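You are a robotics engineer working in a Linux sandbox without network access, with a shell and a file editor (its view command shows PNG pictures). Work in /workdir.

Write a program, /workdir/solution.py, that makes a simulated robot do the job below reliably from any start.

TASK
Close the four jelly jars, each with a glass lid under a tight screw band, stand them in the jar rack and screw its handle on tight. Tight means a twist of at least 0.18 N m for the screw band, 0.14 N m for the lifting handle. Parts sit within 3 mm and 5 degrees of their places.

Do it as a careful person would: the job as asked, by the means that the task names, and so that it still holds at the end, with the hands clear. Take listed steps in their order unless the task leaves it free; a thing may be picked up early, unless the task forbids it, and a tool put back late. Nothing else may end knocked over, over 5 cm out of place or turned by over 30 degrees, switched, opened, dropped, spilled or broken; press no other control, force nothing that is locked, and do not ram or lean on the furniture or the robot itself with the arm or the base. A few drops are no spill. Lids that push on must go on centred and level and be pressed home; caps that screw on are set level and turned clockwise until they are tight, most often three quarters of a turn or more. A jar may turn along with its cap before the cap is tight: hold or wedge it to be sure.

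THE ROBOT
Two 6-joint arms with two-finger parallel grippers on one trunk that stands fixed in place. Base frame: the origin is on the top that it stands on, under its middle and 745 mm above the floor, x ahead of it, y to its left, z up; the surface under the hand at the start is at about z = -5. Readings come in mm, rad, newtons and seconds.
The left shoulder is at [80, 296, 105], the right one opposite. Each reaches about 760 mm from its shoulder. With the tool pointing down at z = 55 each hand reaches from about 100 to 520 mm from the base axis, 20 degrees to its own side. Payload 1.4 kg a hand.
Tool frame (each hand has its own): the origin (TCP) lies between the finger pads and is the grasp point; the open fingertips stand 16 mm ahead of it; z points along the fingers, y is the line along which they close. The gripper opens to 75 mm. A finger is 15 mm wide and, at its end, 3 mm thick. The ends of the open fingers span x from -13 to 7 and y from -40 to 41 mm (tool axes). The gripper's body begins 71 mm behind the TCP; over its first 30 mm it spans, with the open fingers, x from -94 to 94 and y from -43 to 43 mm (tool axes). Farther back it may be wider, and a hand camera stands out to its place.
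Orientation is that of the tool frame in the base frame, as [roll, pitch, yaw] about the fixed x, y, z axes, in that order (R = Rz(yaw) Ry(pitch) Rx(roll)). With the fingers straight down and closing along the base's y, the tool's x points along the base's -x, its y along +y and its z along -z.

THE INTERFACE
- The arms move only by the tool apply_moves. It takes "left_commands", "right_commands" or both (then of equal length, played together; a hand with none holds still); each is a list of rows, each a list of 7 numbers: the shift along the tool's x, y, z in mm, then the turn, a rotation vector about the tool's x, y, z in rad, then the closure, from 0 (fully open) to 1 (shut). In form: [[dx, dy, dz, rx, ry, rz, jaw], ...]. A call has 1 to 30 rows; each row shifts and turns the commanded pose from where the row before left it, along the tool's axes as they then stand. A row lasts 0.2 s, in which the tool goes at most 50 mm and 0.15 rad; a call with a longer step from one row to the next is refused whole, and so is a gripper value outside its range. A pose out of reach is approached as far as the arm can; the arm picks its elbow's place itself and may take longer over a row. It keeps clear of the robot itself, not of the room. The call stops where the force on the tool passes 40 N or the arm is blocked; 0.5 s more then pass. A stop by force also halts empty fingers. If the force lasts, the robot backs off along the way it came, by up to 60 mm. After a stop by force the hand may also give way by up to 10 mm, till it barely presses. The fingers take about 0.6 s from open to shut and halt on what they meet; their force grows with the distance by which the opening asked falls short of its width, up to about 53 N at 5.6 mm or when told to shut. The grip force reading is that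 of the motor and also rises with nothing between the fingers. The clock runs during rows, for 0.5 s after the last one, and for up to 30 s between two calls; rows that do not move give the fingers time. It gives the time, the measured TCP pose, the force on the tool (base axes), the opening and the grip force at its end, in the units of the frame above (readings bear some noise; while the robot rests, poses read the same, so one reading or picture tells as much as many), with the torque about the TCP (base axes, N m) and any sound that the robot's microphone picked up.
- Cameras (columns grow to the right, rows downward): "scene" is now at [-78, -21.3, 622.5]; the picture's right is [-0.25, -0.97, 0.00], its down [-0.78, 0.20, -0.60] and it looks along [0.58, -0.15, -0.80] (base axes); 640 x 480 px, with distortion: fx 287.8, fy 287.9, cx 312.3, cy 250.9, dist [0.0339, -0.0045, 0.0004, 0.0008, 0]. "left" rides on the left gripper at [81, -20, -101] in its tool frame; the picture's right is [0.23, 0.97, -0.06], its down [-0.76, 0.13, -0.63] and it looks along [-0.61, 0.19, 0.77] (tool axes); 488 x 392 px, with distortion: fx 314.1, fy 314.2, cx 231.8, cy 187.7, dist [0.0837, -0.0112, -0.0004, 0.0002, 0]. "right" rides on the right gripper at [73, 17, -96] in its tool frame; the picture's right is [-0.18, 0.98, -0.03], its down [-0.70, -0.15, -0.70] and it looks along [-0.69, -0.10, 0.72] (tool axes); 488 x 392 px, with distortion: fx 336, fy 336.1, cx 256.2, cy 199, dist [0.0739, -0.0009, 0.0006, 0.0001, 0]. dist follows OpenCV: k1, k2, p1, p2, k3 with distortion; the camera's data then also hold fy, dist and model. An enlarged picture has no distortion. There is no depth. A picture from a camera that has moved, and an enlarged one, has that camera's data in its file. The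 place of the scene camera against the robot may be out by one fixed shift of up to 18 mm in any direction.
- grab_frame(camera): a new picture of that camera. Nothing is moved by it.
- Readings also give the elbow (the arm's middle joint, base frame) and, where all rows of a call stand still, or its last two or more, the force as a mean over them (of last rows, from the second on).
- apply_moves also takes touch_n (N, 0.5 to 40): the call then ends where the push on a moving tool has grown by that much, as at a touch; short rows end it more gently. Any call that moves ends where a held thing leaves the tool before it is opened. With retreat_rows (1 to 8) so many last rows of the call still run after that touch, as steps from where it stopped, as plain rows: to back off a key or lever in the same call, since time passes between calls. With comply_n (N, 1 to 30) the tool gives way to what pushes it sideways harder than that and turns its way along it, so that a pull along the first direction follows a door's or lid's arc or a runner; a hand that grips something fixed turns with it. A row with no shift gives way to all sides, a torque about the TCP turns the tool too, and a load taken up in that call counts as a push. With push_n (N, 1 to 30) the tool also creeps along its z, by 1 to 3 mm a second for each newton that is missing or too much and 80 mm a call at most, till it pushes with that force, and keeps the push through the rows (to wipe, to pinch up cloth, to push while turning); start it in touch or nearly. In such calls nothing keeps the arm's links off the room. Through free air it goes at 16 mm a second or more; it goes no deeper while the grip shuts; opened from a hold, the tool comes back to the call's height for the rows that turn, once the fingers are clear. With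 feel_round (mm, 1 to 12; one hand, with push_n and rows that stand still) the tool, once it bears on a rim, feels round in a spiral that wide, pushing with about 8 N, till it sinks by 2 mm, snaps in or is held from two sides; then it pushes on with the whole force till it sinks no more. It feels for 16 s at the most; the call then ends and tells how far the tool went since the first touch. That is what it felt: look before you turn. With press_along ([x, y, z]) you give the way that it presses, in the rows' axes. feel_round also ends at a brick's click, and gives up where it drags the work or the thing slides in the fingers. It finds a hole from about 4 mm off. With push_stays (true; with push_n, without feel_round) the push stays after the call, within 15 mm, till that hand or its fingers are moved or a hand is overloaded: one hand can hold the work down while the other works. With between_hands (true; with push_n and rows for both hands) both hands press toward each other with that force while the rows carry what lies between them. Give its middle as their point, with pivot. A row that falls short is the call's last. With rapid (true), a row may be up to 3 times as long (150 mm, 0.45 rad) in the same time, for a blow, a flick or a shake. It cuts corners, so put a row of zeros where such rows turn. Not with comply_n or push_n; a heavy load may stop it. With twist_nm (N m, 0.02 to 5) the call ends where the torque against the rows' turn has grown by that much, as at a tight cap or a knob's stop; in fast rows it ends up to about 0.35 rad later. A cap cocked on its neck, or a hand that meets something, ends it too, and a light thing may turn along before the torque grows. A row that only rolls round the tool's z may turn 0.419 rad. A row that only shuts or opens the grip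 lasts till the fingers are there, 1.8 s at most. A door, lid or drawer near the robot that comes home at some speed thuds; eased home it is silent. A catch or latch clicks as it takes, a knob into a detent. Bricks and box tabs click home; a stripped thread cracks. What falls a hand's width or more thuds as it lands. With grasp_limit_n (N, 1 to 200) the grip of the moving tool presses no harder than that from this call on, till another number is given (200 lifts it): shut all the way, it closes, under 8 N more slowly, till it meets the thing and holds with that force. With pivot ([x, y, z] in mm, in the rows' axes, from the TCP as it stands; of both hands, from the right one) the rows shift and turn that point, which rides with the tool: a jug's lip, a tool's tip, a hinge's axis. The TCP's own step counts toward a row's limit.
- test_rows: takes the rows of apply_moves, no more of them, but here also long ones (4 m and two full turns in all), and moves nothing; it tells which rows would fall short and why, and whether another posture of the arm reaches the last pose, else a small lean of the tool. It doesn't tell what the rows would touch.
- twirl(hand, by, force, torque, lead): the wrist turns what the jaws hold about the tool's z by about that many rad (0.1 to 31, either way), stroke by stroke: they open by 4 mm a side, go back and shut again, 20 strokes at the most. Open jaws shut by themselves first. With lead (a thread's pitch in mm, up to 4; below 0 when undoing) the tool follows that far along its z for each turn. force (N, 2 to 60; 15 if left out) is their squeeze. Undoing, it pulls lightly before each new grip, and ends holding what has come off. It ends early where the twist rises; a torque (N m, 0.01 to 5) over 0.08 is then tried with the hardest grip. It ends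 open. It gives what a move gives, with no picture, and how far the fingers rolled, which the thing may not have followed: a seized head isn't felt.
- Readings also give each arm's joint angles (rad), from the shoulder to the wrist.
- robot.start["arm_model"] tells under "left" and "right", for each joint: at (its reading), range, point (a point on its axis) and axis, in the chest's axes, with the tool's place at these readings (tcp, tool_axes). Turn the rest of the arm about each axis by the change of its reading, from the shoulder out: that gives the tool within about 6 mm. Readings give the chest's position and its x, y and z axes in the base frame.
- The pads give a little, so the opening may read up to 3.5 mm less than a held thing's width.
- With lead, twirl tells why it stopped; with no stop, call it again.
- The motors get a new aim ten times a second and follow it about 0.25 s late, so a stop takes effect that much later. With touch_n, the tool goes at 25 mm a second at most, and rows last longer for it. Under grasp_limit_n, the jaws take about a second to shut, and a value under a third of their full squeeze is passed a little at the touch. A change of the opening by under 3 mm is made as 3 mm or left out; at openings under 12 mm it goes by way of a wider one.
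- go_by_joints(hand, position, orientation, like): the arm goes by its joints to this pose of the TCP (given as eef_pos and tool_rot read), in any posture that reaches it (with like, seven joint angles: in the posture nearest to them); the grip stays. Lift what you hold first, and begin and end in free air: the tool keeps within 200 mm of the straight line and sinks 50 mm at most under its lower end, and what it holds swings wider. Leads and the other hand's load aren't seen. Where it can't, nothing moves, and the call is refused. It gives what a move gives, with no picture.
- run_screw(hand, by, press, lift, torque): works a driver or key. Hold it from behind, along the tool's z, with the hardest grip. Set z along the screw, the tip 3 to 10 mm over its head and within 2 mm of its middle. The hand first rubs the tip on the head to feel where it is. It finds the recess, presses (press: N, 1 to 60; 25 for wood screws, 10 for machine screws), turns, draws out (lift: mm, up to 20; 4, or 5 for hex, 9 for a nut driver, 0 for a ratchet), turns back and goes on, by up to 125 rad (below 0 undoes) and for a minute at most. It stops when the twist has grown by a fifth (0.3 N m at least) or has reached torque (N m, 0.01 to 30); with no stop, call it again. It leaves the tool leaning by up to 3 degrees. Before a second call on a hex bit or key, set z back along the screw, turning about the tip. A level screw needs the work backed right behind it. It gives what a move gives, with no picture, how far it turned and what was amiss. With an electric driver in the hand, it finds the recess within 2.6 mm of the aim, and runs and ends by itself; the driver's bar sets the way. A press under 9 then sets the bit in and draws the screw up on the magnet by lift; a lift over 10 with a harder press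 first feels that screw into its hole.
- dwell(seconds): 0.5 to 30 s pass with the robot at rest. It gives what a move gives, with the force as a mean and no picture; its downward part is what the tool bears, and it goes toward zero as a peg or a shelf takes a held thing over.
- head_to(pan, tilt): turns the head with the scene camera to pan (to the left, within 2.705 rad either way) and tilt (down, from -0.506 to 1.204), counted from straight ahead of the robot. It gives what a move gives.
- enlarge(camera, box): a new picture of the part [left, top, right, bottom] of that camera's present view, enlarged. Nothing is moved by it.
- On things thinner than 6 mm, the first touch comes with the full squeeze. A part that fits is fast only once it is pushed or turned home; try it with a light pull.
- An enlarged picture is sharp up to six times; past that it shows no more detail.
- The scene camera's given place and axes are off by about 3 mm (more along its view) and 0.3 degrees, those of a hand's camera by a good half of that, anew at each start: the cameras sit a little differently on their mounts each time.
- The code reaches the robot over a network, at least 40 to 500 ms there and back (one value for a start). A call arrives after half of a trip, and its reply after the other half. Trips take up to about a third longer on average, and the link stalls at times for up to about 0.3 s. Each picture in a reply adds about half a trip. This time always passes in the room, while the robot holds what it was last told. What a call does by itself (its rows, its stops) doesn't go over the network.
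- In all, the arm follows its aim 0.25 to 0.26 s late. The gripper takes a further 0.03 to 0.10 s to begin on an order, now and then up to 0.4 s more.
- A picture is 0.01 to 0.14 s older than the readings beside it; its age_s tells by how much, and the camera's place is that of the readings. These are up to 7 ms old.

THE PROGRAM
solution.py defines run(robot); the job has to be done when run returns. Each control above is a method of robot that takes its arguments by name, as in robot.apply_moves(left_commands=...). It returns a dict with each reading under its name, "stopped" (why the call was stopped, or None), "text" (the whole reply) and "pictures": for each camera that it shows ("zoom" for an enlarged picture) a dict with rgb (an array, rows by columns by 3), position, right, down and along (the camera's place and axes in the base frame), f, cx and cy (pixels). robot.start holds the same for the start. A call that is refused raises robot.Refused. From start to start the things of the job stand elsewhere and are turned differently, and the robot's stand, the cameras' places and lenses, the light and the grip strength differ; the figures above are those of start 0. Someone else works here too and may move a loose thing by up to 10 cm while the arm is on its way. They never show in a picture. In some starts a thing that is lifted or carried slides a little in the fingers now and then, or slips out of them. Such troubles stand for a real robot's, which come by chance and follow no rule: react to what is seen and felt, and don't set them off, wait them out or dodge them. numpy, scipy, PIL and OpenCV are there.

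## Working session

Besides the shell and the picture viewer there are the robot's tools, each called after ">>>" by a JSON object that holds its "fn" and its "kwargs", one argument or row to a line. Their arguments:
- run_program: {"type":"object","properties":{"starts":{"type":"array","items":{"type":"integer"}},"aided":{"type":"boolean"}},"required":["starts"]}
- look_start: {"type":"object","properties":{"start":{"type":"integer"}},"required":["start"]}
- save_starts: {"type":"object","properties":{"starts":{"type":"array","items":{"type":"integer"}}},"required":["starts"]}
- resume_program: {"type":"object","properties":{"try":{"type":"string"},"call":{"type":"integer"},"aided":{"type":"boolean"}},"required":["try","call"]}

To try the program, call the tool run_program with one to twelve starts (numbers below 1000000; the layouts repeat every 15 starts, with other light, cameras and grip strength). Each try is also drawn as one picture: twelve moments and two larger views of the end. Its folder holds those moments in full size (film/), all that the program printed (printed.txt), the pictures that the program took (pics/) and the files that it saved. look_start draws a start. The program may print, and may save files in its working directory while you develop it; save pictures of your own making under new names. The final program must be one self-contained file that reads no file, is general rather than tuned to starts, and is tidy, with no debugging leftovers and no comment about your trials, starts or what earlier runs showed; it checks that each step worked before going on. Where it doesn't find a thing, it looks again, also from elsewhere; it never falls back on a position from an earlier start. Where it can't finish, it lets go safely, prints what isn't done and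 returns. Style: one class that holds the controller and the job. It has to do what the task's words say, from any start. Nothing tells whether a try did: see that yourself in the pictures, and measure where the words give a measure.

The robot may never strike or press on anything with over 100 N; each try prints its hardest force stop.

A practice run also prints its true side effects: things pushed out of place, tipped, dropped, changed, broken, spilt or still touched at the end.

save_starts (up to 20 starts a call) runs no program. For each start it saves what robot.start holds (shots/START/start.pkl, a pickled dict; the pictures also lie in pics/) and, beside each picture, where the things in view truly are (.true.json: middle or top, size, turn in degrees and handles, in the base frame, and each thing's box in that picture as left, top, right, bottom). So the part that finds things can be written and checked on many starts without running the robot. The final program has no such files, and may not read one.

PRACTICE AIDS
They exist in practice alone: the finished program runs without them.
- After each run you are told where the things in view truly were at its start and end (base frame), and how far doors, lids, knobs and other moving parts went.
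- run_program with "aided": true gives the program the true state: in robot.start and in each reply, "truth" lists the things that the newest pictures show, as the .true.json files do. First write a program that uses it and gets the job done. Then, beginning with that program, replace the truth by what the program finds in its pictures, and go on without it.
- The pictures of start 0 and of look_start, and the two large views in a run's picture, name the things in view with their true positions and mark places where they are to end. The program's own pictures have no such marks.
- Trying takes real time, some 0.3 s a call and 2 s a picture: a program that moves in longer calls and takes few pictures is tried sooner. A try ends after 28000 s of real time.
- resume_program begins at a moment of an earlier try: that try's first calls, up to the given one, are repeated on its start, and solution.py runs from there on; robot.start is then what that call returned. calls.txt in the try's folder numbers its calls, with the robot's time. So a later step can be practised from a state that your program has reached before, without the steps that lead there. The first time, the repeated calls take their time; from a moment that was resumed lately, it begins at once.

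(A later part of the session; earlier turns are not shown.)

```bash
cd /workdir && cat dev/30_cam.py dev/45_fit.py
```

```text
    # ---------------------------------------------------------------- cameras

    @staticmethod
    def lens(picture):
        """A picture with its camera's data; the camera's pose is as the robot gives it."""
        axes = Rotation.from_matrix(np.transpose([picture["right"], picture["down"], picture["along"]]))
        given = pose_of(axes, picture["position"])
        return SimpleNamespace(
            rgb=picture["rgb"], size=np.array(picture["rgb"].shape[1::-1]), given=given, pose=given,
            focal=np.array([picture["f"], picture.get("fy", picture["f"])]),
            centre=np.array([picture["cx"], picture["cy"]]),
            distortion=np.array(picture.get("dist", np.zeros(5)), float))

    @staticmethod
    def project(view, points):
        local = (points - origin(view.pose)) @ view.pose[:3, :3]
        x, y = np.moveaxis(local[..., :2] / np.maximum(local[..., 2:], 1), -1, 0)
        k1, k2, p1, p2, _ = view.distortion
        r2 = np.minimum(x * x + y * y, 2.5)
        scale = 1 + k1 * r2 + k2 * r2 * r2 + np.clip(2 * (p1 * y + p2 * x), -0.1, 0.1)
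        return view.centre + view.focal * np.stack([x * scale + p2 * r2, y * scale + p1 * r2], -1)

    @staticmethod
    def unproject(view, pixels, height):
        """Where the rays through pixels meet the level plane at that height."""
        flat = ((np.asarray(pixels, float) - view.centre) / view.focal).reshape(-1, 1, 2)
        flat = cv2.undistortPoints(flat, np.eye(3), view.distortion)[:, 0]
        rays = np.insert(flat, 2, 1, axis=1) @ view.pose[:3, :3].T
        return origin(view.pose) + rays * (height - view.pose[Z, 3]) / np.minimum(rays[:, 2:], -1e-3)

    @staticmethod
    def sample(image, pixels):
        pixels = np.clip(pixels, -9, 9999).astype(np.float32)
        return cv2.remap(image, pixels, None, cv2.INTER_LINEAR, borderMode=cv2.BORDER_REPLICATE)

    def place_camera(self, view, arm):
        """Set a view's true world pose from the one given for it, and note what the robot hides in it."""
        if arm:
            view.pose = self.tool(arm, view.given @ inv(arm.given_mount)) @ arm.mount
        else:
            view.pose = shift(z=self.scene_lift) @ view.given
        view.arm = arm
        view.visible = self.unhidden(view)
        return view

    def look(self, arm=None, point=None, radius=None):
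        """A picture from a hand's camera or else the head's, enlarged to a ball round a point if one is given."""
        name = arm.name if arm else "scene"
        whole = self.lenses[name]
        if arm:
            whole.given = self.read_pose(name) @ arm.given_mount
        if point is not None:
            pixels = self.project(self.place_camera(whole, arm), point + radius * BALL)
            half = np.clip((np.ptp(pixels, axis=0) / whole.size).max(), 1 / 6, 1) * whole.size / 2
            middle = np.clip((pixels.min(0) + pixels.max(0)) / 2, half, whole.size - half)
            if half[0] < 0.46 * whole.size[0]:
                box = [int(value) for value in (*(middle - half), *(middle + half))]
                return self.place_camera(self.lens(self.robot.enlarge(camera=name, box=box)["pictures"]["zoom"]), arm)
        view = self.lens(self.robot.grab_frame(camera=name)["pictures"][name])
        whole.given = view.given
        return self.place_camera(view, arm)

    def turn_head(self, pan):
        self.reading = self.robot.head_to(pan=float(pan), tilt=0.95)
        return self.look()

    @staticmethod
    def log_colours(view, blur=0.7):
        return np.log(cv2.GaussianBlur(view.rgb.astype(np.float32), (0, 0), blur) + 8)

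    # ---------------------------------------------------------------- the rack as a calibration target

    def plate_holes(self, view, centre):
        """Places of round dark spots, on the level plane through a point near the rack."""
        steps = np.arange(-170, 170, 0.5)
        plane = np.dstack([*np.meshgrid(steps, steps), np.zeros((len(steps),) * 2)]) + centre
        image = np.log(self.sample(view.rgb.mean(2, dtype=np.float32), self.project(view, plane)) + 8)
        ticks = np.arange(-11, 12) * 0.5
        hole = np.clip(np.hypot(*np.meshgrid(ticks, ticks)) - 2.5, 0, 1).astype(np.float32)
        match = np.pad(cv2.matchTemplate(image, hole, cv2.TM_CCOEFF_NORMED), 11)
        depth = np.pad(cv2.matchTemplate(image, hole, cv2.TM_CCOEFF), 11) / (hole.var() * hole.size)
        i, j = np.nonzero((match == cv2.dilate(match, np.ones((11, 11)))) & (match > 0.72) & (depth > 0.2))
        fine = [self.peak_offset(match[i, j - 1], match[i, j], match[i, j + 1]),
                self.peak_offset(match[i - 1, j], match[i, j], match[i + 1, j])]
        return plane[i, j, :2] + 0.5 * np.transpose(fine)

    @staticmethod
    def peak_offset(before, peak, after):
        return 0.5 * (before - after) / np.minimum(before + after - 2 * peak, -1e-6)

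    @staticmethod
    def lattice(spots):
        """The largest set of spots on one square grid, and their whole-number places on it."""
        tree = cKDTree(spots)
        pairs = tree.query_pairs(1.2 * HOLE_PITCH, output_type="ndarray")
        best = (spots[:0], spots[:0])
        if len(pairs) < 12:
            return best
        sides = spots[pairs[:, 0]] - spots[pairs[:, 1]]
        angle = np.angle(np.exp(4j * np.arctan2(sides[:, Y], sides[:, X])).sum()) / 4
        padded = np.insert(spots, 2, 1, axis=1)
        for seed in np.argsort(-tree.query_ball_point(spots, 2.3 * HOLE_PITCH, return_length=True))[:4]:
            grid = (spots - spots[seed]) @ turn(Z, angle)[:2, :2] / np.median(norm(sides, axis=1))
            for reach in (2.3, 3.5, 5, 7, 10, 15, 15):
                good = (np.abs(grid - grid.round()).max(1) < (0.25 if reach < 10 else 0.12))
                good &= norm(grid, axis=1) < reach
                if good.sum() < 5:
                    break
                warp = cv2.findHomography(spots[good], grid[good].round())[0] if good.sum() > 14 else None
                if warp is None:
                    grid = padded @ np.linalg.lstsq(padded[good], grid[good].round(), rcond=None)[0]
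                else:
                    grid = cv2.perspectiveTransform(spots[None], warp)[0]
            if good.sum() > len(best[0]):
                best = (spots[good], grid[good].round())
        return best

    def see_rack(self, view, guess):
        """World pose of the middle of the rack's plate, turned as near the guess as may be, or None."""
        spots, grid = self.lattice(self.plate_holes(view, origin(guess)))
        warp = cv2.findHomography(grid, spots)[0] if len(spots) >= 25 else None
        if warp is None:
            return None
        greenness = self.log_colours(view) @ np.float32([-0.6, 1, -0.4])
        middles = np.array(list(itertools.product(range(-8, 9), repeat=2)))
        rims = []
        for radius in (PLATE_RADIUS - 4, PLATE_RADIUS + 5):
            rim = cv2.perspectiveTransform(circle(radius / HOLE_PITCH, count=60)[:, :2] + middles[:, None], warp)
            rims.append(self.sample(greenness, self.project(view, np.insert(rim, 2, guess[Z, 3], axis=2))))
        squares = ((grid - middles[:, None]) ** 2).sum(-1)
        scores = np.clip((rims[1] - rims[0]) / 0.1, 0, 1).sum(1) - 3 * ((squares > 53) | (squares < 1)).sum(1)
        second, first = np.argsort(scores)[-2:]
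        if scores[first] < max(8, scores[second] + 3):
            return None
        holes = np.insert((grid - middles[first]) * HOLE_PITCH, 2, 0, axis=1)
        rays = moved(inv(view.pose), np.insert(spots, 2, guess[Z, 3], axis=1))
        rays = rays[:, :2] / rays[:, 2:]
        _, rotation, position = cv2.solvePnP(holes, rays, np.eye(3), None, flags=cv2.SOLVEPNP_IPPE)
        for _ in range(2):
            misses = norm(cv2.projectPoints(holes, rotation, position, np.eye(3), None)[0][:, 0] - rays, axis=1)
            good = misses <= 2.5 * np.median(misses)
            rotation, position = cv2.solvePnPRefineLM(holes[good], rays[good], np.eye(3), None, rotation, position)
        poses = view.pose @ pose_of(Rotation.from_rotvec(rotation.ravel()), position.ravel()) @ turn(Z, round_angles(4))
        pose = poses[np.argmax(poses[:, :3, X] @ guess[:3, X])]
        return pose if pose[Z, Z] > 0.95 else None

    def viewpoints(self, arm, point, distances, gap):
        """Joint angles from which a hand's camera sees a point ahead of its fingers, and how good each is."""
        count = 30000
        slope, spin = self.random.uniform(0, 1.05, count), self.random.uniform(-np.pi, np.pi, (2, count))
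        distance, gaze_angle = self.random.uniform(*distances, count), self.random.uniform(22, 36, count) * DEG
        gaze = shift_to(point) @ turn(Z, spin[0]) @ turn(Y, slope) @ DOWN @ turn(Z, spin[1]) @ shift(z=-distance)
        poses = gaze @ inv(shift_to(origin(arm.mount)) @ turn(Y, -gaze_angle))
        joints = self.solve(arm, poses)
        fit = (self.joint_room(arm, joints) > 0.08) & (np.abs(joints[:, 4] - np.pi / 2) < 0.55)
        chosen = np.flatnonzero(fit & (poses[:, Z, Z] < -0.6))[:500]
        gaps = self.clearance(arm, joints[chosen], grazing=False)
        chosen = chosen[gaps > np.clip(gaps.max(initial=0) - 10, 20, gap)]
        return joints[chosen], np.cos(slope[chosen]) * distances[0] / distance[chosen]

    def calibrate(self, arm):
        """Find an arm's joint offsets, its base and its camera's mount from views of the rack."""
        tried, sightings = [], []
        while len(sightings) < 7 and len(tried) < 14:
            joints, merit = self.viewpoints(arm, origin(self.rack), (220, 520), 30 if sightings else 60)
            if not len(joints):
                break
            if tried:
                merit = merit * norm((joints[:, None] - tried) * (1, 1, 1, 1, 2, 1), axis=2).min(1)
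            tried.append(joints[np.argmax(merit)])
            self.travel(arm, tried[-1], margin=35 if sightings else 60)
            view = self.look(arm, origin(self.rack), 125 if sightings else 175)
            seen = self.see_rack(view, self.rack)
            if seen is not None:
                self.colours(view)
                sightings.append((view.given @ inv(arm.given_mount), inv(view.pose) @ seen))
                misses = self.fit_arm(arm, sightings)
                if len(sightings) > 3 and misses.max() > 8:
                    del sightings[np.argmax(misses)]
                    self.fit_arm(arm, sightings)
        if len(sightings) < 4:
            raise RuntimeError(f"the {arm.name} camera doesn't find the rack")

    def fit_arm(self, arm, sightings):
        """Fit an arm's errors to sightings of the rack; returns how badly each agrees."""
        read_poses, racks = map(np.array, zip(*sightings))
        spreads = np.concatenate([np.array([0.5, 0.8, 0.8, 4, 4, 4]) * DEG, [15, 15, 12], [DEG, DEG, 0],
                                  [1.5] * 3, [0.2 * DEG] * 3])

        def misses(values):
            errors = values * spreads
            arm.offsets = errors[:6]
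            arm.foot, arm.mount = arm.given_foot @ small_move(errors[6:12]), arm.given_mount @ small_move(errors[12:])
            miss = inv(self.rack) @ self.tool(arm, read_poses) @ arm.mount @ racks
            return np.hstack([origin(miss) / 0.5, rotation_vector(miss) / (0.1 * DEG)])

        fitted = least_squares(lambda values: np.append(misses(values), values), np.zeros(len(spreads)),
                               loss="soft_l1", f_scale=3)
        return norm(misses(fitted.x), axis=1)

    # ---------------------------------------------------------------- measuring things

    @staticmethod
    def edges(thing):
        """A thing's model; that of a jar includes what is on it."""
        if thing.kind != "jar" or thing.stage == OPEN:
            return EDGES[thing.kind]
        top = "lid" if thing.stage == LIDDED else "band"
        parts = [(body + (0, 0, thing.height - SIZES[top][1]), mix) for body, mix in EDGES[top]]
        return [(np.vstack([EDGES["jar"][0][0], parts[0][0]]), None), *parts]

    def hull(self, thing):
        return np.vstack([body for body, _ in self.edges(thing)])

    def outlines(self, view, visible, edges, pose):
        """Visible points on a model's outlines: in its own frame, their outward normals, and their colour mixes."""
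        points, normals, mixes = [], [], []
        for body, mix in edges:
            pixels = self.project(view, moved(pose, body))
            corners = cv2.convexHull(pixels.astype(np.float32), returnPoints=False)[:, 0]
            corners = np.append(corners, corners[0])
            sides = np.diff(pixels[corners], axis=0)
            run = np.concatenate([[0], np.cumsum(norm(sides, axis=1))])
            stations = np.linspace(0, run[-1], 72, endpoint=False)
            points.append(np.transpose([np.interp(stations, run, column) for column in body[corners].T]))
            normals.append(sides[np.searchsorted(run, stations, "right") - 1, ::-1] * (1, -1))
            mixes.append(np.tile(mix or (0, 0, 0), (len(stations), 1)))
        points, normals, mixes = np.vstack(points), np.vstack(normals), np.vstack(mixes)
        shown = self.seen_share(view, visible, visible, self.project(view, moved(pose, points))[:, None])[1] > 0
        return points[shown], normals[shown] / norm(normals[shown], axis=1, keepdims=True), mixes[shown]

    def edge_strength(self, image, pixels, across, mixes):
        """How much the colour changes at pixels (points x trials x 2), over the step across of each point."""
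        change = self.sample(image, pixels - across[:, None]) - self.sample(image, pixels + across[:, None])
        light = change.mean(-1, keepdims=True)
        plain = norm(change - 0.65 * light, axis=-1)
        return np.where(mixes.any(1)[:, None], np.maximum((change * mixes[:, None]).sum(-1), 0) / 2, plain)

    def fit(self, view, edges, guess, spreads, reach, visible):
        """Fit a model's edges to a view.  The guess may be off by reach across the view; spreads are its likely
        errors along and about its own axes.  Returns the pose and the share of the edges that were found."""
        per_mm = view.focal[0] / max(moved(inv(view.pose) @ guess, edges[0][0])[:, Z].mean(), 30)
        points, normals, mixes = self.outlines(view, visible, edges, guess)
        if len(points) < 25:
            return guess, 0.0
        trials = np.mgrid[-reach:reach + 1, -reach:reach + 1].reshape(2, -1).T
        pixels = self.project(view, moved(guess, points))
        strength = self.edge_strength(self.log_colours(view, 0.5 * per_mm), pixels[:, None] + trials * per_mm,
                                      normals * 0.7 * per_mm, mixes)
        targets = pixels + trials[np.argmax((strength / (strength + 0.08)).mean(0))] * per_mm
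        image, values, sharp = self.log_colours(view, max(0.1 * per_mm, 0.7)), np.zeros(6), slice(None)

        def pose_at(values):
            return guess @ small_move(values * spreads * np.repeat([1, DEG], 3))

        def misses(values):
            return ((self.project(view, moved(pose_at(values), points)) - targets) * normals).sum(1)[sharp] / per_mm

        for window in (2.5, 1.8, 1.2, 0.8, 0.6, 0.6):
            values = least_squares(lambda v: np.append(np.tanh(misses(v) / (0.6 * window)) * 1.5 * window + 0.1 * misses(v), v), values).x
            points, normals, mixes = self.outlines(view, visible, edges, pose_at(values))
            if len(points) < 25:
                return guess, 0.0
            offsets, rows = np.linspace(-2, 2, 41) * window, np.arange(len(points))
            pixels = self.project(view, moved(pose_at(values), points))
            strength = self.edge_strength(image, pixels[:, None] + normals[:, None] * offsets[:, None] * per_mm,
                                          normals * max(0.2 * per_mm, 1), mixes)
            peaks = (strength[:, 1:-1] >= strength[:, :-2]) & (strength[:, 1:-1] >= strength[:, 2:])
            best = 1 + np.argmax(peaks * (np.sqrt(strength) * np.exp(-0.5 * (offsets / window) ** 2))[:, 1:-1], axis=1)
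            sharp = (strength[rows, best] > 0.035) & peaks[rows, best - 1]
            found = offsets[best] + 0.1 * window * self.peak_offset(*(strength[rows, best + k] for k in (-1, 0, 1)))
            targets = pixels + normals * found[:, None] * per_mm
        return pose_at(values), np.mean(sharp & (np.abs(found) < max(0.45, 1 / per_mm)))

    def clear_sight(self, view, point, target=None):
        """A mask that is 0 where the robot, its load or a thing hides the surroundings of a point."""
        visible = view.visible.copy()
        placed = [(thing, thing.pose) for thing in self.known()
                  if apart(self.middle(thing), origin(view.pose)) < apart(point, origin(view.pose))]
        placed += [(arm.load, self.tool(arm) @ arm.load_pose) for arm in self.arms if arm.load]
        for thing, pose in placed:
            if thing is not target and pose[Z, 3] + thing.height > point[Z]:
                for body, _ in self.edges(thing):
                    self.blank(view, visible, moved(pose, body), 1.5)
        return visible

    def measure(self, arm, thing, guess, reach=12):
        """Pose of a thing that rests near the guess, from an enlarged picture, and how well its model fits."""
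        middle = origin(guess @ shift(z=thing.height / 2))
        view = self.look(arm, middle, np.hypot(thing.radius, thing.height / 2) + reach)
        stand = levelled(guess @ shift_to(self.edges(thing)[0][0].mean(0)), middle[Z])
        edges = [(moved(inv(stand) @ guess, body), mix) for body, mix in self.edges(thing)]
        visible = self.clear_sight(view, middle, thing)
        has_heading = thing.kind == "handle" or abs(guess[Z, Z]) < 0.9
        fits = [self.fit(view, edges, stand @ turn(Z, spin * DEG), (8, 8, 3, 0.4, 0.4, 10 * has_heading), reach, visible)
                for spin in ((0, -14, 14, 173, 187)[:3 if guess[Z, Z] > 0.9 else 5] if has_heading else (0,))]
        pose, score = max(fits, key=lambda fit: fit[1])
        return pose @ inv(stand) @ guess, score
```

```bash
cd /workdir && cat dev/40_find.py dev/debug.py dev/x_run.py tools/build.sh tools/ed.py
```

```text
    # ---------------------------------------------------------------- finding things

    @staticmethod
    def middle(thing):
        return origin(thing.pose @ shift(z=thing.height / 2))

    @staticmethod
    def upright(thing):
        return thing.pose[Z, Z] > 0.9

    def known(self, kind=None):
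        """The things, of one kind or all, that are neither lost nor in a hand."""
        return [thing for thing in self.things if kind in (None, thing.kind) and not thing.lost
                and not any(thing is arm.load for arm in self.arms)]

    def missing(self):
        return [thing for thing in self.things if thing.lost]

    def blank(self, view, mask, points, margin=0.0):
        """Strike the outline of a convex body out of a mask."""
        depths = moved(inv(view.pose), points)[:, Z]
        if (depths > 10).sum() > 2:
            pixels = np.clip(self.project(view, points[depths > 10]), -9000, 9000)
            outline = cv2.convexHull(pixels.round().astype(np.int32))
            cv2.fillConvexPoly(mask, outline, 0)
            cv2.polylines(mask, [outline], True, 0, 1 + int(2 * margin * view.focal[0] / max(depths.mean(), 80)))

    def hand_outline(self, view, arm, tool):
        """A mask that is 0 where a hand at that pose is in the way."""
        mask = np.ones(view.rgb.shape[:2], np.float32)
        for side in (-1, 1):
            finger = [(x, side * (arm.width / 2 + y), z) for xs, ys, z in FINGER_SECTIONS for x in xs for y in ys]
            self.blank(view, mask, moved(tool, finger))
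        self.blank(view, mask, moved(tool, list(itertools.product((-95, 10), (-62, 62), (-100, -58)))))
        return mask

    def unhidden(self, view):
        """A mask that is 0 where the robot is in the way."""
        mask = np.minimum(*(self.hand_outline(view, arm, self.tool(arm)) for arm in self.arms))
        for x, y, radius, top in self.fixtures():
            self.blank(view, mask, rims((radius, 0), (radius, top)) + (x, y, 0))
        for arm in self.arms:
            centres, radii, _ = self.spheres(arm, self.joints(arm), load=(None, None))
            self.blank(view, mask, np.vstack([self.base(arm) + (15, 0, 0) + 42 * BALL, centres[-1] + 46 * BALL]))
            for centre, radius in zip(centres, radii):
                if radius >= 20 and norm(centre - origin(view.pose)) > 170:
                    self.blank(view, mask, centre + 1.15 * radius * BALL)
        return mask

    def colours(self, view):
        """Masks of the table and of grey, pale, gold and red things, judged against the table's green."""
        logs = self.log_colours(view)
        name = view.arm.name if view.arm else "scene"
        if name not in self.table_colours:
            greenness = logs[..., 1] - np.maximum(logs[..., 0], logs @ np.float32([0.5, 0, 0.5]))
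            self.table_colours[name] = np.median(logs[greenness > np.percentile(greenness, 80)], axis=0)
        logs = logs - self.table_colours[name]
        red, blue, light = logs[..., 0] - logs[..., 1], logs[..., 2] - logs[..., 1], logs.mean(2)
        glare = (view.rgb[..., 1] > 248) & (light < 0.25)
        tinted = (0.6 * red + 0.4 * blue > 0.085) & ~glare
        masks = {"table": ~tinted & (np.abs(red - blue) < 0.3) & (light > -1.2),
                 "grey": tinted & (red < 0.48) & (blue > -0.08),
                 "red": red > np.clip(0.5 - 0.4 * blue, 0.5, 0.72)}
        masks["gold"] = (blue < -0.2) & (red - blue > 0.42) & ~masks["red"]
        masks["pale"] = masks["grey"] & (light > -0.5)
        return {key: mask.astype(np.float32) for key, mask in masks.items()}

    def seen_share(self, view, mask, visible, pixels):
        """For each set of pixels, the share of its visible ones that lie on the mask, and the share visible."""
        inside = ((pixels >= 0) & (pixels <= view.size - 1)).all(-1)
        columns, rows = np.moveaxis(np.clip(pixels.round(), 0, view.size - 1).astype(int), -1, 0)
        weights = visible[rows, columns] * inside
        return (mask[rows, columns] * weights).sum(-1) / np.maximum(weights.sum(-1), 1), weights.mean(-1)

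    def table_map(self, views, colour):
        """For each cell of the table, the share of views that show that colour there; NaN if none shows the cell."""
        shares, counts = np.sum([self.seen_share(view, self.colours(view)[colour], view.visible,
                                                 self.project(view, CELLS[:, :, None])) for view in views], 0)
        return np.where(counts > 0, shares / np.maximum(counts, 1), np.nan)

    @staticmethod
    def disc(radius):
        ticks = np.arange(-int(radius / CELL), int(radius / CELL) + 1) * CELL
        return (np.hypot(*np.meshgrid(ticks, ticks)) <= radius).astype(np.uint8)

    def find_rack(self, views):
        """World pose of the rack's plate as the head's camera sees it, or None."""
        grey, table = (np.nan_to_num(self.table_map(views, colour), nan=0.4) for colour in ("grey", "table"))
        inner, outer = self.disc(100).astype(float), self.disc(140) - np.pad(self.disc(120), int(20 / CELL)) * 1.0
        score = cv2.filter2D(grey, -1, inner / inner.sum()) * cv2.filter2D(table, -1, outer / outer.sum())
        for _ in range(3):
            guess = shift_to(CELLS[np.unravel_index(np.argmax(score), score.shape)] + (0, 0, PLATE_TOP))
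            self.turn_head(np.arctan2(guess[Y, 3], guess[X, 3] + 80) / 2)
            seen = self.see_rack(self.look(None, origin(guess), 150), guess)
            if seen is not None:
                return seen
            score[apart(CELLS, origin(guess)) < 100] = 0
        return None

    def map_table(self, views):
        """Note where the table is seen, and fence off whatever is large and not the table."""
        table = self.table_map(views, "table")
        foreign = (table < 0.4) & (apart(CELLS, origin(self.rack)) > 135)
        large = cv2.morphologyEx(foreign.astype(np.uint8), cv2.MORPH_OPEN, self.disc(65))
        large = cv2.morphologyEx(cv2.dilate(large, self.disc(60)) & foreign, cv2.MORPH_OPEN, self.disc(40))
        large = cv2.dilate(large, self.disc(20)) & foreign
        reach = np.minimum(*(apart(CELLS, self.base(arm)) for arm in self.arms))
        self.searchable = (cv2.erode(large, self.disc(CELL)) == 0) & (CELLS[..., X] > -60) & (reach < 720)
        closed = cv2.morphologyEx((table >= 0.4).astype(np.uint8), cv2.MORPH_CLOSE, self.disc(70))
        self.on_table = cv2.erode(closed & ~large, self.disc(60)) > 0
        large[(CELLS[..., X] < 150) | (reach < 260)] = 0
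        edge = large > cv2.erode(large, self.disc(CELL))
        edge[::8, ::8] |= large[::8, ::8] > 0
        posts = CELLS[edge & (reach < 760)]
        posts = posts[np.unique(posts[:, :2] // 40, axis=0, return_index=True)[1], :2]
        self.clutter = np.column_stack([posts, np.tile((30, CLUTTER_HEIGHT), (len(posts), 1))])

    def likely_poses(self, view, masks, visible, thing):
        """A few poses, the best first, at which a patch of the thing's colour and outline stands out."""
        colour, least = HUES[thing.kind] if thing.stage < BANDED else ("gold", 0.1)
        image = 0.3 * masks[colour] + 0.7 * (1 - masks["table"])
        bodies = [body[::9] for body, _ in self.edges(thing)]
        cores = [body.mean(0) + np.resize([0.85, 0.3, 0.65], (len(body), 1)) * (body - body.mean(0)) for body in bodies]
        outward = circle(1, count=16)[:, :2]
        places = CELLS[self.searchable & (apart(CELLS, origin(self.rack)) > PLATE_RADIUS)]
        probes = self.project(view, places[:, None] + (0, 0, thing.height / 2) + BALL * thing.radius * 0.7)
        coloured, seen = self.seen_share(view, masks[colour], visible, probes)
        thirds = [(x * CELL / 3, y * CELL / 3, 0) for x in (-1, 0, 1) for y in (-1, 0, 1)]
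        places = (places[coloured * seen > min(least / 2, 0.2)][:400, None] + thirds).reshape(-1, 3)
        found = []
        for rest in RESTS[thing.kind][:1 if thing.pose is None else None] * (len(places) > 0):
            poses = shift_to(places)[:, None] @ turn(Z, round_angles(1 if abs(rest[Z, Z]) > 0.9 else 20)) @ rest
            poses = poses.reshape(-1, 4, 4)
            pixels = self.project(view, moved(poses, np.vstack(cores)))
            within, seen = self.seen_share(view, image, visible, pixels)
            coloured, _ = self.seen_share(view, masks[colour], visible, pixels[:, :len(cores[0])])
            good = (within > 0.55) & (seen > 0.6) & (coloured > least)
            poses, within, seen = poses[good], within[good], seen[good]
            pixels = self.project(view, moved(poses, np.vstack(bodies)))
            margins = 7 * view.focal[0] / moved(inv(view.pose), origin(poses))[:, Z]
            pixels = np.take_along_axis(pixels, np.argmax(pixels @ outward.T, axis=1)[..., None], axis=1)
            around, seen_around = self.seen_share(view, image, visible, pixels + margins[:, None, None] * outward)
            scores = within - around - 0.3 * (2 - seen - seen_around)
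            for _ in range(3):
                if scores.max(initial=0) > 0.5:
                    found.append((scores.max(), poses[np.argmax(scores)]))
                    scores[apart(origin(poses), origin(found[-1][1])) < thing.radius] = 0
        return [pose for _, pose in sorted(found, key=lambda item: -item[0])[:4]]

    def take_stock(self, view):
        """Note which things a fresh view shows to be gone, and find in it those that are lost."""
        masks, visible = self.colours(view), view.visible.copy()
        self.blank(view, visible, moved(self.rack, rims((PLATE_RADIUS, 0), (PLATE_RADIUS, 12))), 3)
        for thing in self.known():
            points = moved(thing.pose, self.thing_spheres(thing)[:, :3] * (1.15, 1.15, 1))
            bare, seen = self.seen_share(view, masks["table"], view.visible, self.project(view, points))
            thing.lost = bool(seen > 0.6 and bare > 0.5 and thing.stage != RACKED)
        for thing in self.known():
            self.blank(view, visible, moved(thing.pose, self.hull(thing)), 3)
        absent = set()
        for thing in self.missing():
            if (thing.kind, thing.stage) in absent:
                continue
            for guess in self.likely_poses(view, masks, visible, thing):
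                pose, score = self.measure(view.arm, thing, guess)
                if score > GOOD_FIT:
                    thing.pose, thing.lost = pose, False
                    self.blank(view, visible, moved(pose, self.hull(thing)), 3)
                    break
            else:
                absent.add((thing.kind, thing.stage))

    def search(self):
        """Look for the lost things: with the head, then with the hands wherever the head sees no bare table."""
        views = []
        for pan in HEAD_PANS:
            if not self.missing():
                return
            for arm in self.arms:
                self.park(arm)
            views.append(self.turn_head(pan))
            self.take_stock(views[-1])
        reaches = np.array([apart(CELLS, self.base(arm)) for arm in self.arms])
        table = self.table_map(views, "table")
        doubt = self.searchable * (CELLS[..., X] > 0) * ~(table > 0.3) * np.where(self.on_table, 1.0, 0.3)
        for _ in range(20):
            for x, y, radius, _ in self.obstacles():
                doubt[apart(CELLS, (x, y)) < radius + CELL] = 0
            room = cv2.filter2D(doubt, -1, self.disc(35) / self.disc(35).sum())
            if not self.missing() or room.max() < 0.1:
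                break
            cell = np.unravel_index(np.argmax(room), room.shape)
            doubt[apart(CELLS, CELLS[cell]) < 50] = 0
            arm = self.arms[np.argmin(reaches[:, cell[0], cell[1]])]
            joints, merit = self.viewpoints(arm, CELLS[cell], (250, 480), 25)
            if len(joints):
                self.park(self.other(arm))
                self.travel(arm, joints[np.argmax(merit)])
                view = self.look(arm)
                self.take_stock(view)
                bare = (self.table_map([view], "table") > 0.3).astype(np.uint8)
                doubt[cv2.erode(bare, self.disc(CELL)) > 0] = 0
        if self.missing():
            raise RuntimeError(f"a {self.missing()[0].kind} is nowhere to be seen")

    def survey(self):
        """Fold the arms out of the way, find the rack, map the table and calibrate the arms against the rack."""
        early_views = [self.turn_head(pan) for pan in HEAD_PANS[1:]]
        for arm in self.arms:
            start = self.joints(arm)
            raised = np.append(start[0], PARKED[1:])
            self.follow(arm, [np.linspace(start, raised, 41), np.linspace(raised, PARKED, 41)], 0.88)
        for aside in (0, 0.25, -0.25):
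            views = [self.turn_head(pan + aside) for pan in HEAD_PANS]
            seen = self.find_rack(views)
            if seen is not None:
                break
        else:
            raise RuntimeError("the rack is nowhere to be seen")
        self.scene_lift = PLATE_TOP - seen[Z, 3]
        self.rack = levelled(seen, PLATE_TOP)
        for view in views + early_views:
            view.pose = shift(z=self.scene_lift) @ view.given
        self.map_table(views + early_views)
        for pan in HEAD_PANS:
            if self.missing():
                self.take_stock(self.turn_head(pan))
        for arm in self.arms:
            self.calibrate(arm)
            self.park(arm)



import pickle, time, traceback, copy, sys
np.set_printoptions(precision=1, suppress=True, linewidth=220)
class Spy:
    def __init__(s, robot):
        s.r = robot; s.start = robot.start; s.Refused = robot.Refused; s.n = 0; s.t = robot.start.get('t', 0); s.truth = robot.start.get('truth', [])
        s.out = open('log.txt', 'w'); s.t0 = time.time()
    def say(s, *a):
        print(f'[{s.n} {s.t:.0f}]', *a, file=s.out, flush=True)
    def __getattr__(s, name):
        def f(**k):
            r = getattr(s.r, name)(**k); s.n += 1; s.t = r.get('t', s.t)
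            if r.get('pictures'): s.truth = r.get('truth', [])
            x = [l for l in r['text'].split('\n') if any(w in l.lower() for w in ('sound', 'stopp', 'short', 'reach', 'thud', 'crack', 'click', 'left the', 'heard'))]
            if x: s.say('!!', x)
            return r
        return f
class Debug(JarJob):
    def __init__(s, robot, resume=None):
        s.spy = Spy(robot); s.say = s.spy.say; s.views = []; s.moves = []; s.marks = {}
        if resume: s.robot = s.spy; s.reading = robot.start; s.random = np.random.default_rng(0); s.spy.n = resume[1]; s.resume(*resume)
        else: super().__init__(s.spy)
    def where(s):
        return '/'.join(f.name for f in traceback.extract_stack()[:-2] if hasattr(JarJob, f.name) and f.name not in ('look', 'send', 'play', 'follow', 'persist', 'do'))
    def look(s, arm=None, point=None, radius=None):
        v = super().look(arm, point, radius)
        d = {k: x for k, x in vars(v).items() if k not in ('rgb', 'arm', 'visible')}
        s.views.append(copy.deepcopy(dict(d, n=s.spy.n, name=arm.name if arm else 'scene', where=s.where(), point=point, truth=s.spy.truth,
                        state=s.state())))
        return v
    def state(s):
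        d = {k: v for k, v in vars(s).items() if k not in ('spy', 'say', 'views', 'moves', 'marks', 'robot', 'reading', 'lenses', 'random')}
        d['reading'] = {k: v for k, v in s.reading.items() if k not in ('pictures', 'text', 'truth', 'arm_model')}
        return d
    def send(s, arm, steps, **k):
        c = arm.command; r = super().send(arm, steps, **k); R = s.reading; h = arm.name
        s.moves.append(dict(n=s.spy.n, t=R['t'], h=h, cmd=c, got=s.read_pose(h), qc=s.joints(arm, c), q=s.joints(arm), F=R[h + '_contact_force'], T=R[h + '_wrist_torque'], w=arm.width, where=s.where(), rows=len(steps)))
        return r
    def fit_arm(s, arm, sg):
        m = super().fit_arm(arm, sg)
        if len(sg) > 6: s.say('cal', arm.name, arm.offsets / DEG, s.base(arm) - origin(arm.given_foot), rotation_vector(arm.foot) / DEG, origin(arm.mount) - origin(arm.given_mount), m); return m
    def take_stock(s, view):
        a = [t.lost for t in s.things]; super().take_stock(view)
        ch = [f"{t.kind}{s.middle(t)}{'LOST' * t.lost}" for t, l in zip(s.things, a) if t.lost != l]
        if ch: s.say('stock', *ch)
    def near(s, p, r=45):
        return ' '.join(f"{t['name'].split()[-1]}{[int(x) for x in t['centre']]}y{t['yaw']:.0f}t{t['tilt']}" for t in s.spy.truth if apart(t['centre'], p) < r)
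    def fit(s, view, edges, guess, spreads, reach, visible):
        p, sc = super().fit(view, edges, guess, spreads, reach, visible); d = inv(guess) @ p; w = s.where().split('/')
        s.views[-1].setdefault('fits', []).append(dict(edges=[(b.astype(np.float16), m) for b, m in edges], guess=guess, spreads=spreads, reach=reach, visible=np.packbits(visible > 0), pose=p, score=sc))
        s.say(' fit', w[-3] if w[-2] == 'measure' else w[-2], origin(p), 'd', origin(d), rotation_vector(d) / DEG, f'{sc:.2f}', s.near(origin(p)))
        return p, sc
    def plan_carry(s, *a, **k):
        t = time.process_time(); p = super().plan_carry(*a, **k)
        s.say('plan', s.where().replace('next_step/', '').replace('/plan_carry', ''), p and (p.arm.name, p.thing.kind, origin(p.thing.pose).round(), origin(p.goal).round(), 'tilt', round(np.arccos(-p.grip[Z, Z]) / DEG), 'cost', round(float(p.cost), 1)), f'{time.process_time() - t:.1f}s')
        return p
    def ft(s, arm): return f"F{np.array(s.reading[arm.name + '_contact_force'])} T{s.reading[arm.name + '_wrist_torque']} w{arm.width}"
    def press(s, arm, *a, **k):
        b = s.tool(arm) @ arm.load_pose; p = super().press(arm, *a, **k); s.say(' press', k, origin(b), '->', origin(p), s.ft(arm), s.reading['stopped']); return p
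    def grasp(s, arm, *a, **k):
        try: super().grasp(arm, *a, **k)
        finally: s.say(' grasp', arm.name, s.ft(arm))
    def stroke(s, arm, axis, angle, *a, **k):
        r = super().stroke(arm, axis, angle, *a, **k)
        if angle > 0: s.say(' stroke', round(angle / DEG), round(r[0] / DEG), r[1], origin(s.tool(arm)), s.ft(arm), 'Tax %.2f' % (axis[:3, 2] @ s.reading[arm.name + '_wrist_torque']))
        return r
    def next_step(s):
        s.say('STEP'); s.marks[s.spy.n] = copy.deepcopy(s.state()); return super().next_step()
    def resume(s, path, n):
        L = pickle.load(open(path, 'rb')); st = L['marks'][n]; st.pop('reading'); vars(s).update(st)
        s.lenses = {k: SimpleNamespace(**x, rgb=np.zeros((*x['size'][::-1], 3), np.uint8)) for k, x in L['lenses'].items()}
    def save(s):
        pickle.dump(dict(views=s.views, moves=s.moves, marks=s.marks, state=s.state(), lenses={k: {a: b for a, b in vars(v).items() if a not in ('rgb', 'arm', 'visible')} for k, v in s.lenses.items()}), open('log.pkl', 'wb'))
def run(robot):
    j=Debug(robot)
    try:
        j.survey()
        while j.next_step() and not any(a.load for a in j.arms) and sum(t.stage==TIGHT for t in j.things)<2: pass
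    except Exception as e: print('ERR',e); j.say(traceback.format_exc())
    finally: j.save(); print(j.spy.t, time.time()-j.spy.t0)
#!/bin/bash
# build.sh [run file]  : practice build with logging;  build.sh final : the real thing
cd /workdir
if [ "$1" = final ]; then cat dev/[0-9]*.py dev/final_run.py > solution.py; else cat dev/[0-9]*.py dev/debug.py dev/${1:-x_run}.py > solution.py; fi
python -m py_compile solution.py
import glob
def ed(old,new,n=1):
    fs=[f for f in glob.glob('/workdir/dev/[0-9]*.py')+['/workdir/dev/debug.py'] if old in open(f).read()]
    c=sum(open(f).read().count(old) for f in fs)
    if c!=n and n>0 or c==0: print('EDIT FAILED',c,repr(old[:70])); return
    for f in fs:
        s=open(f).read(); open(f,'w').write(s.replace(old,new))
def method(name,new):
    import re
    for f in glob.glob('/workdir/dev/[0-9]*.py'):
        s=open(f).read(); m=re.search(r'(    @staticmethod\n)?    def '+name+r'\(.*?\n(?=    @|    def |    # ---|\S|\Z)',s,re.S)
        if m: open(f,'w').write(s[:m.start()]+(new.strip('\n')+'\n\n' if new else '')+s[m.end():]); return
    print('NO METHOD',name)
```

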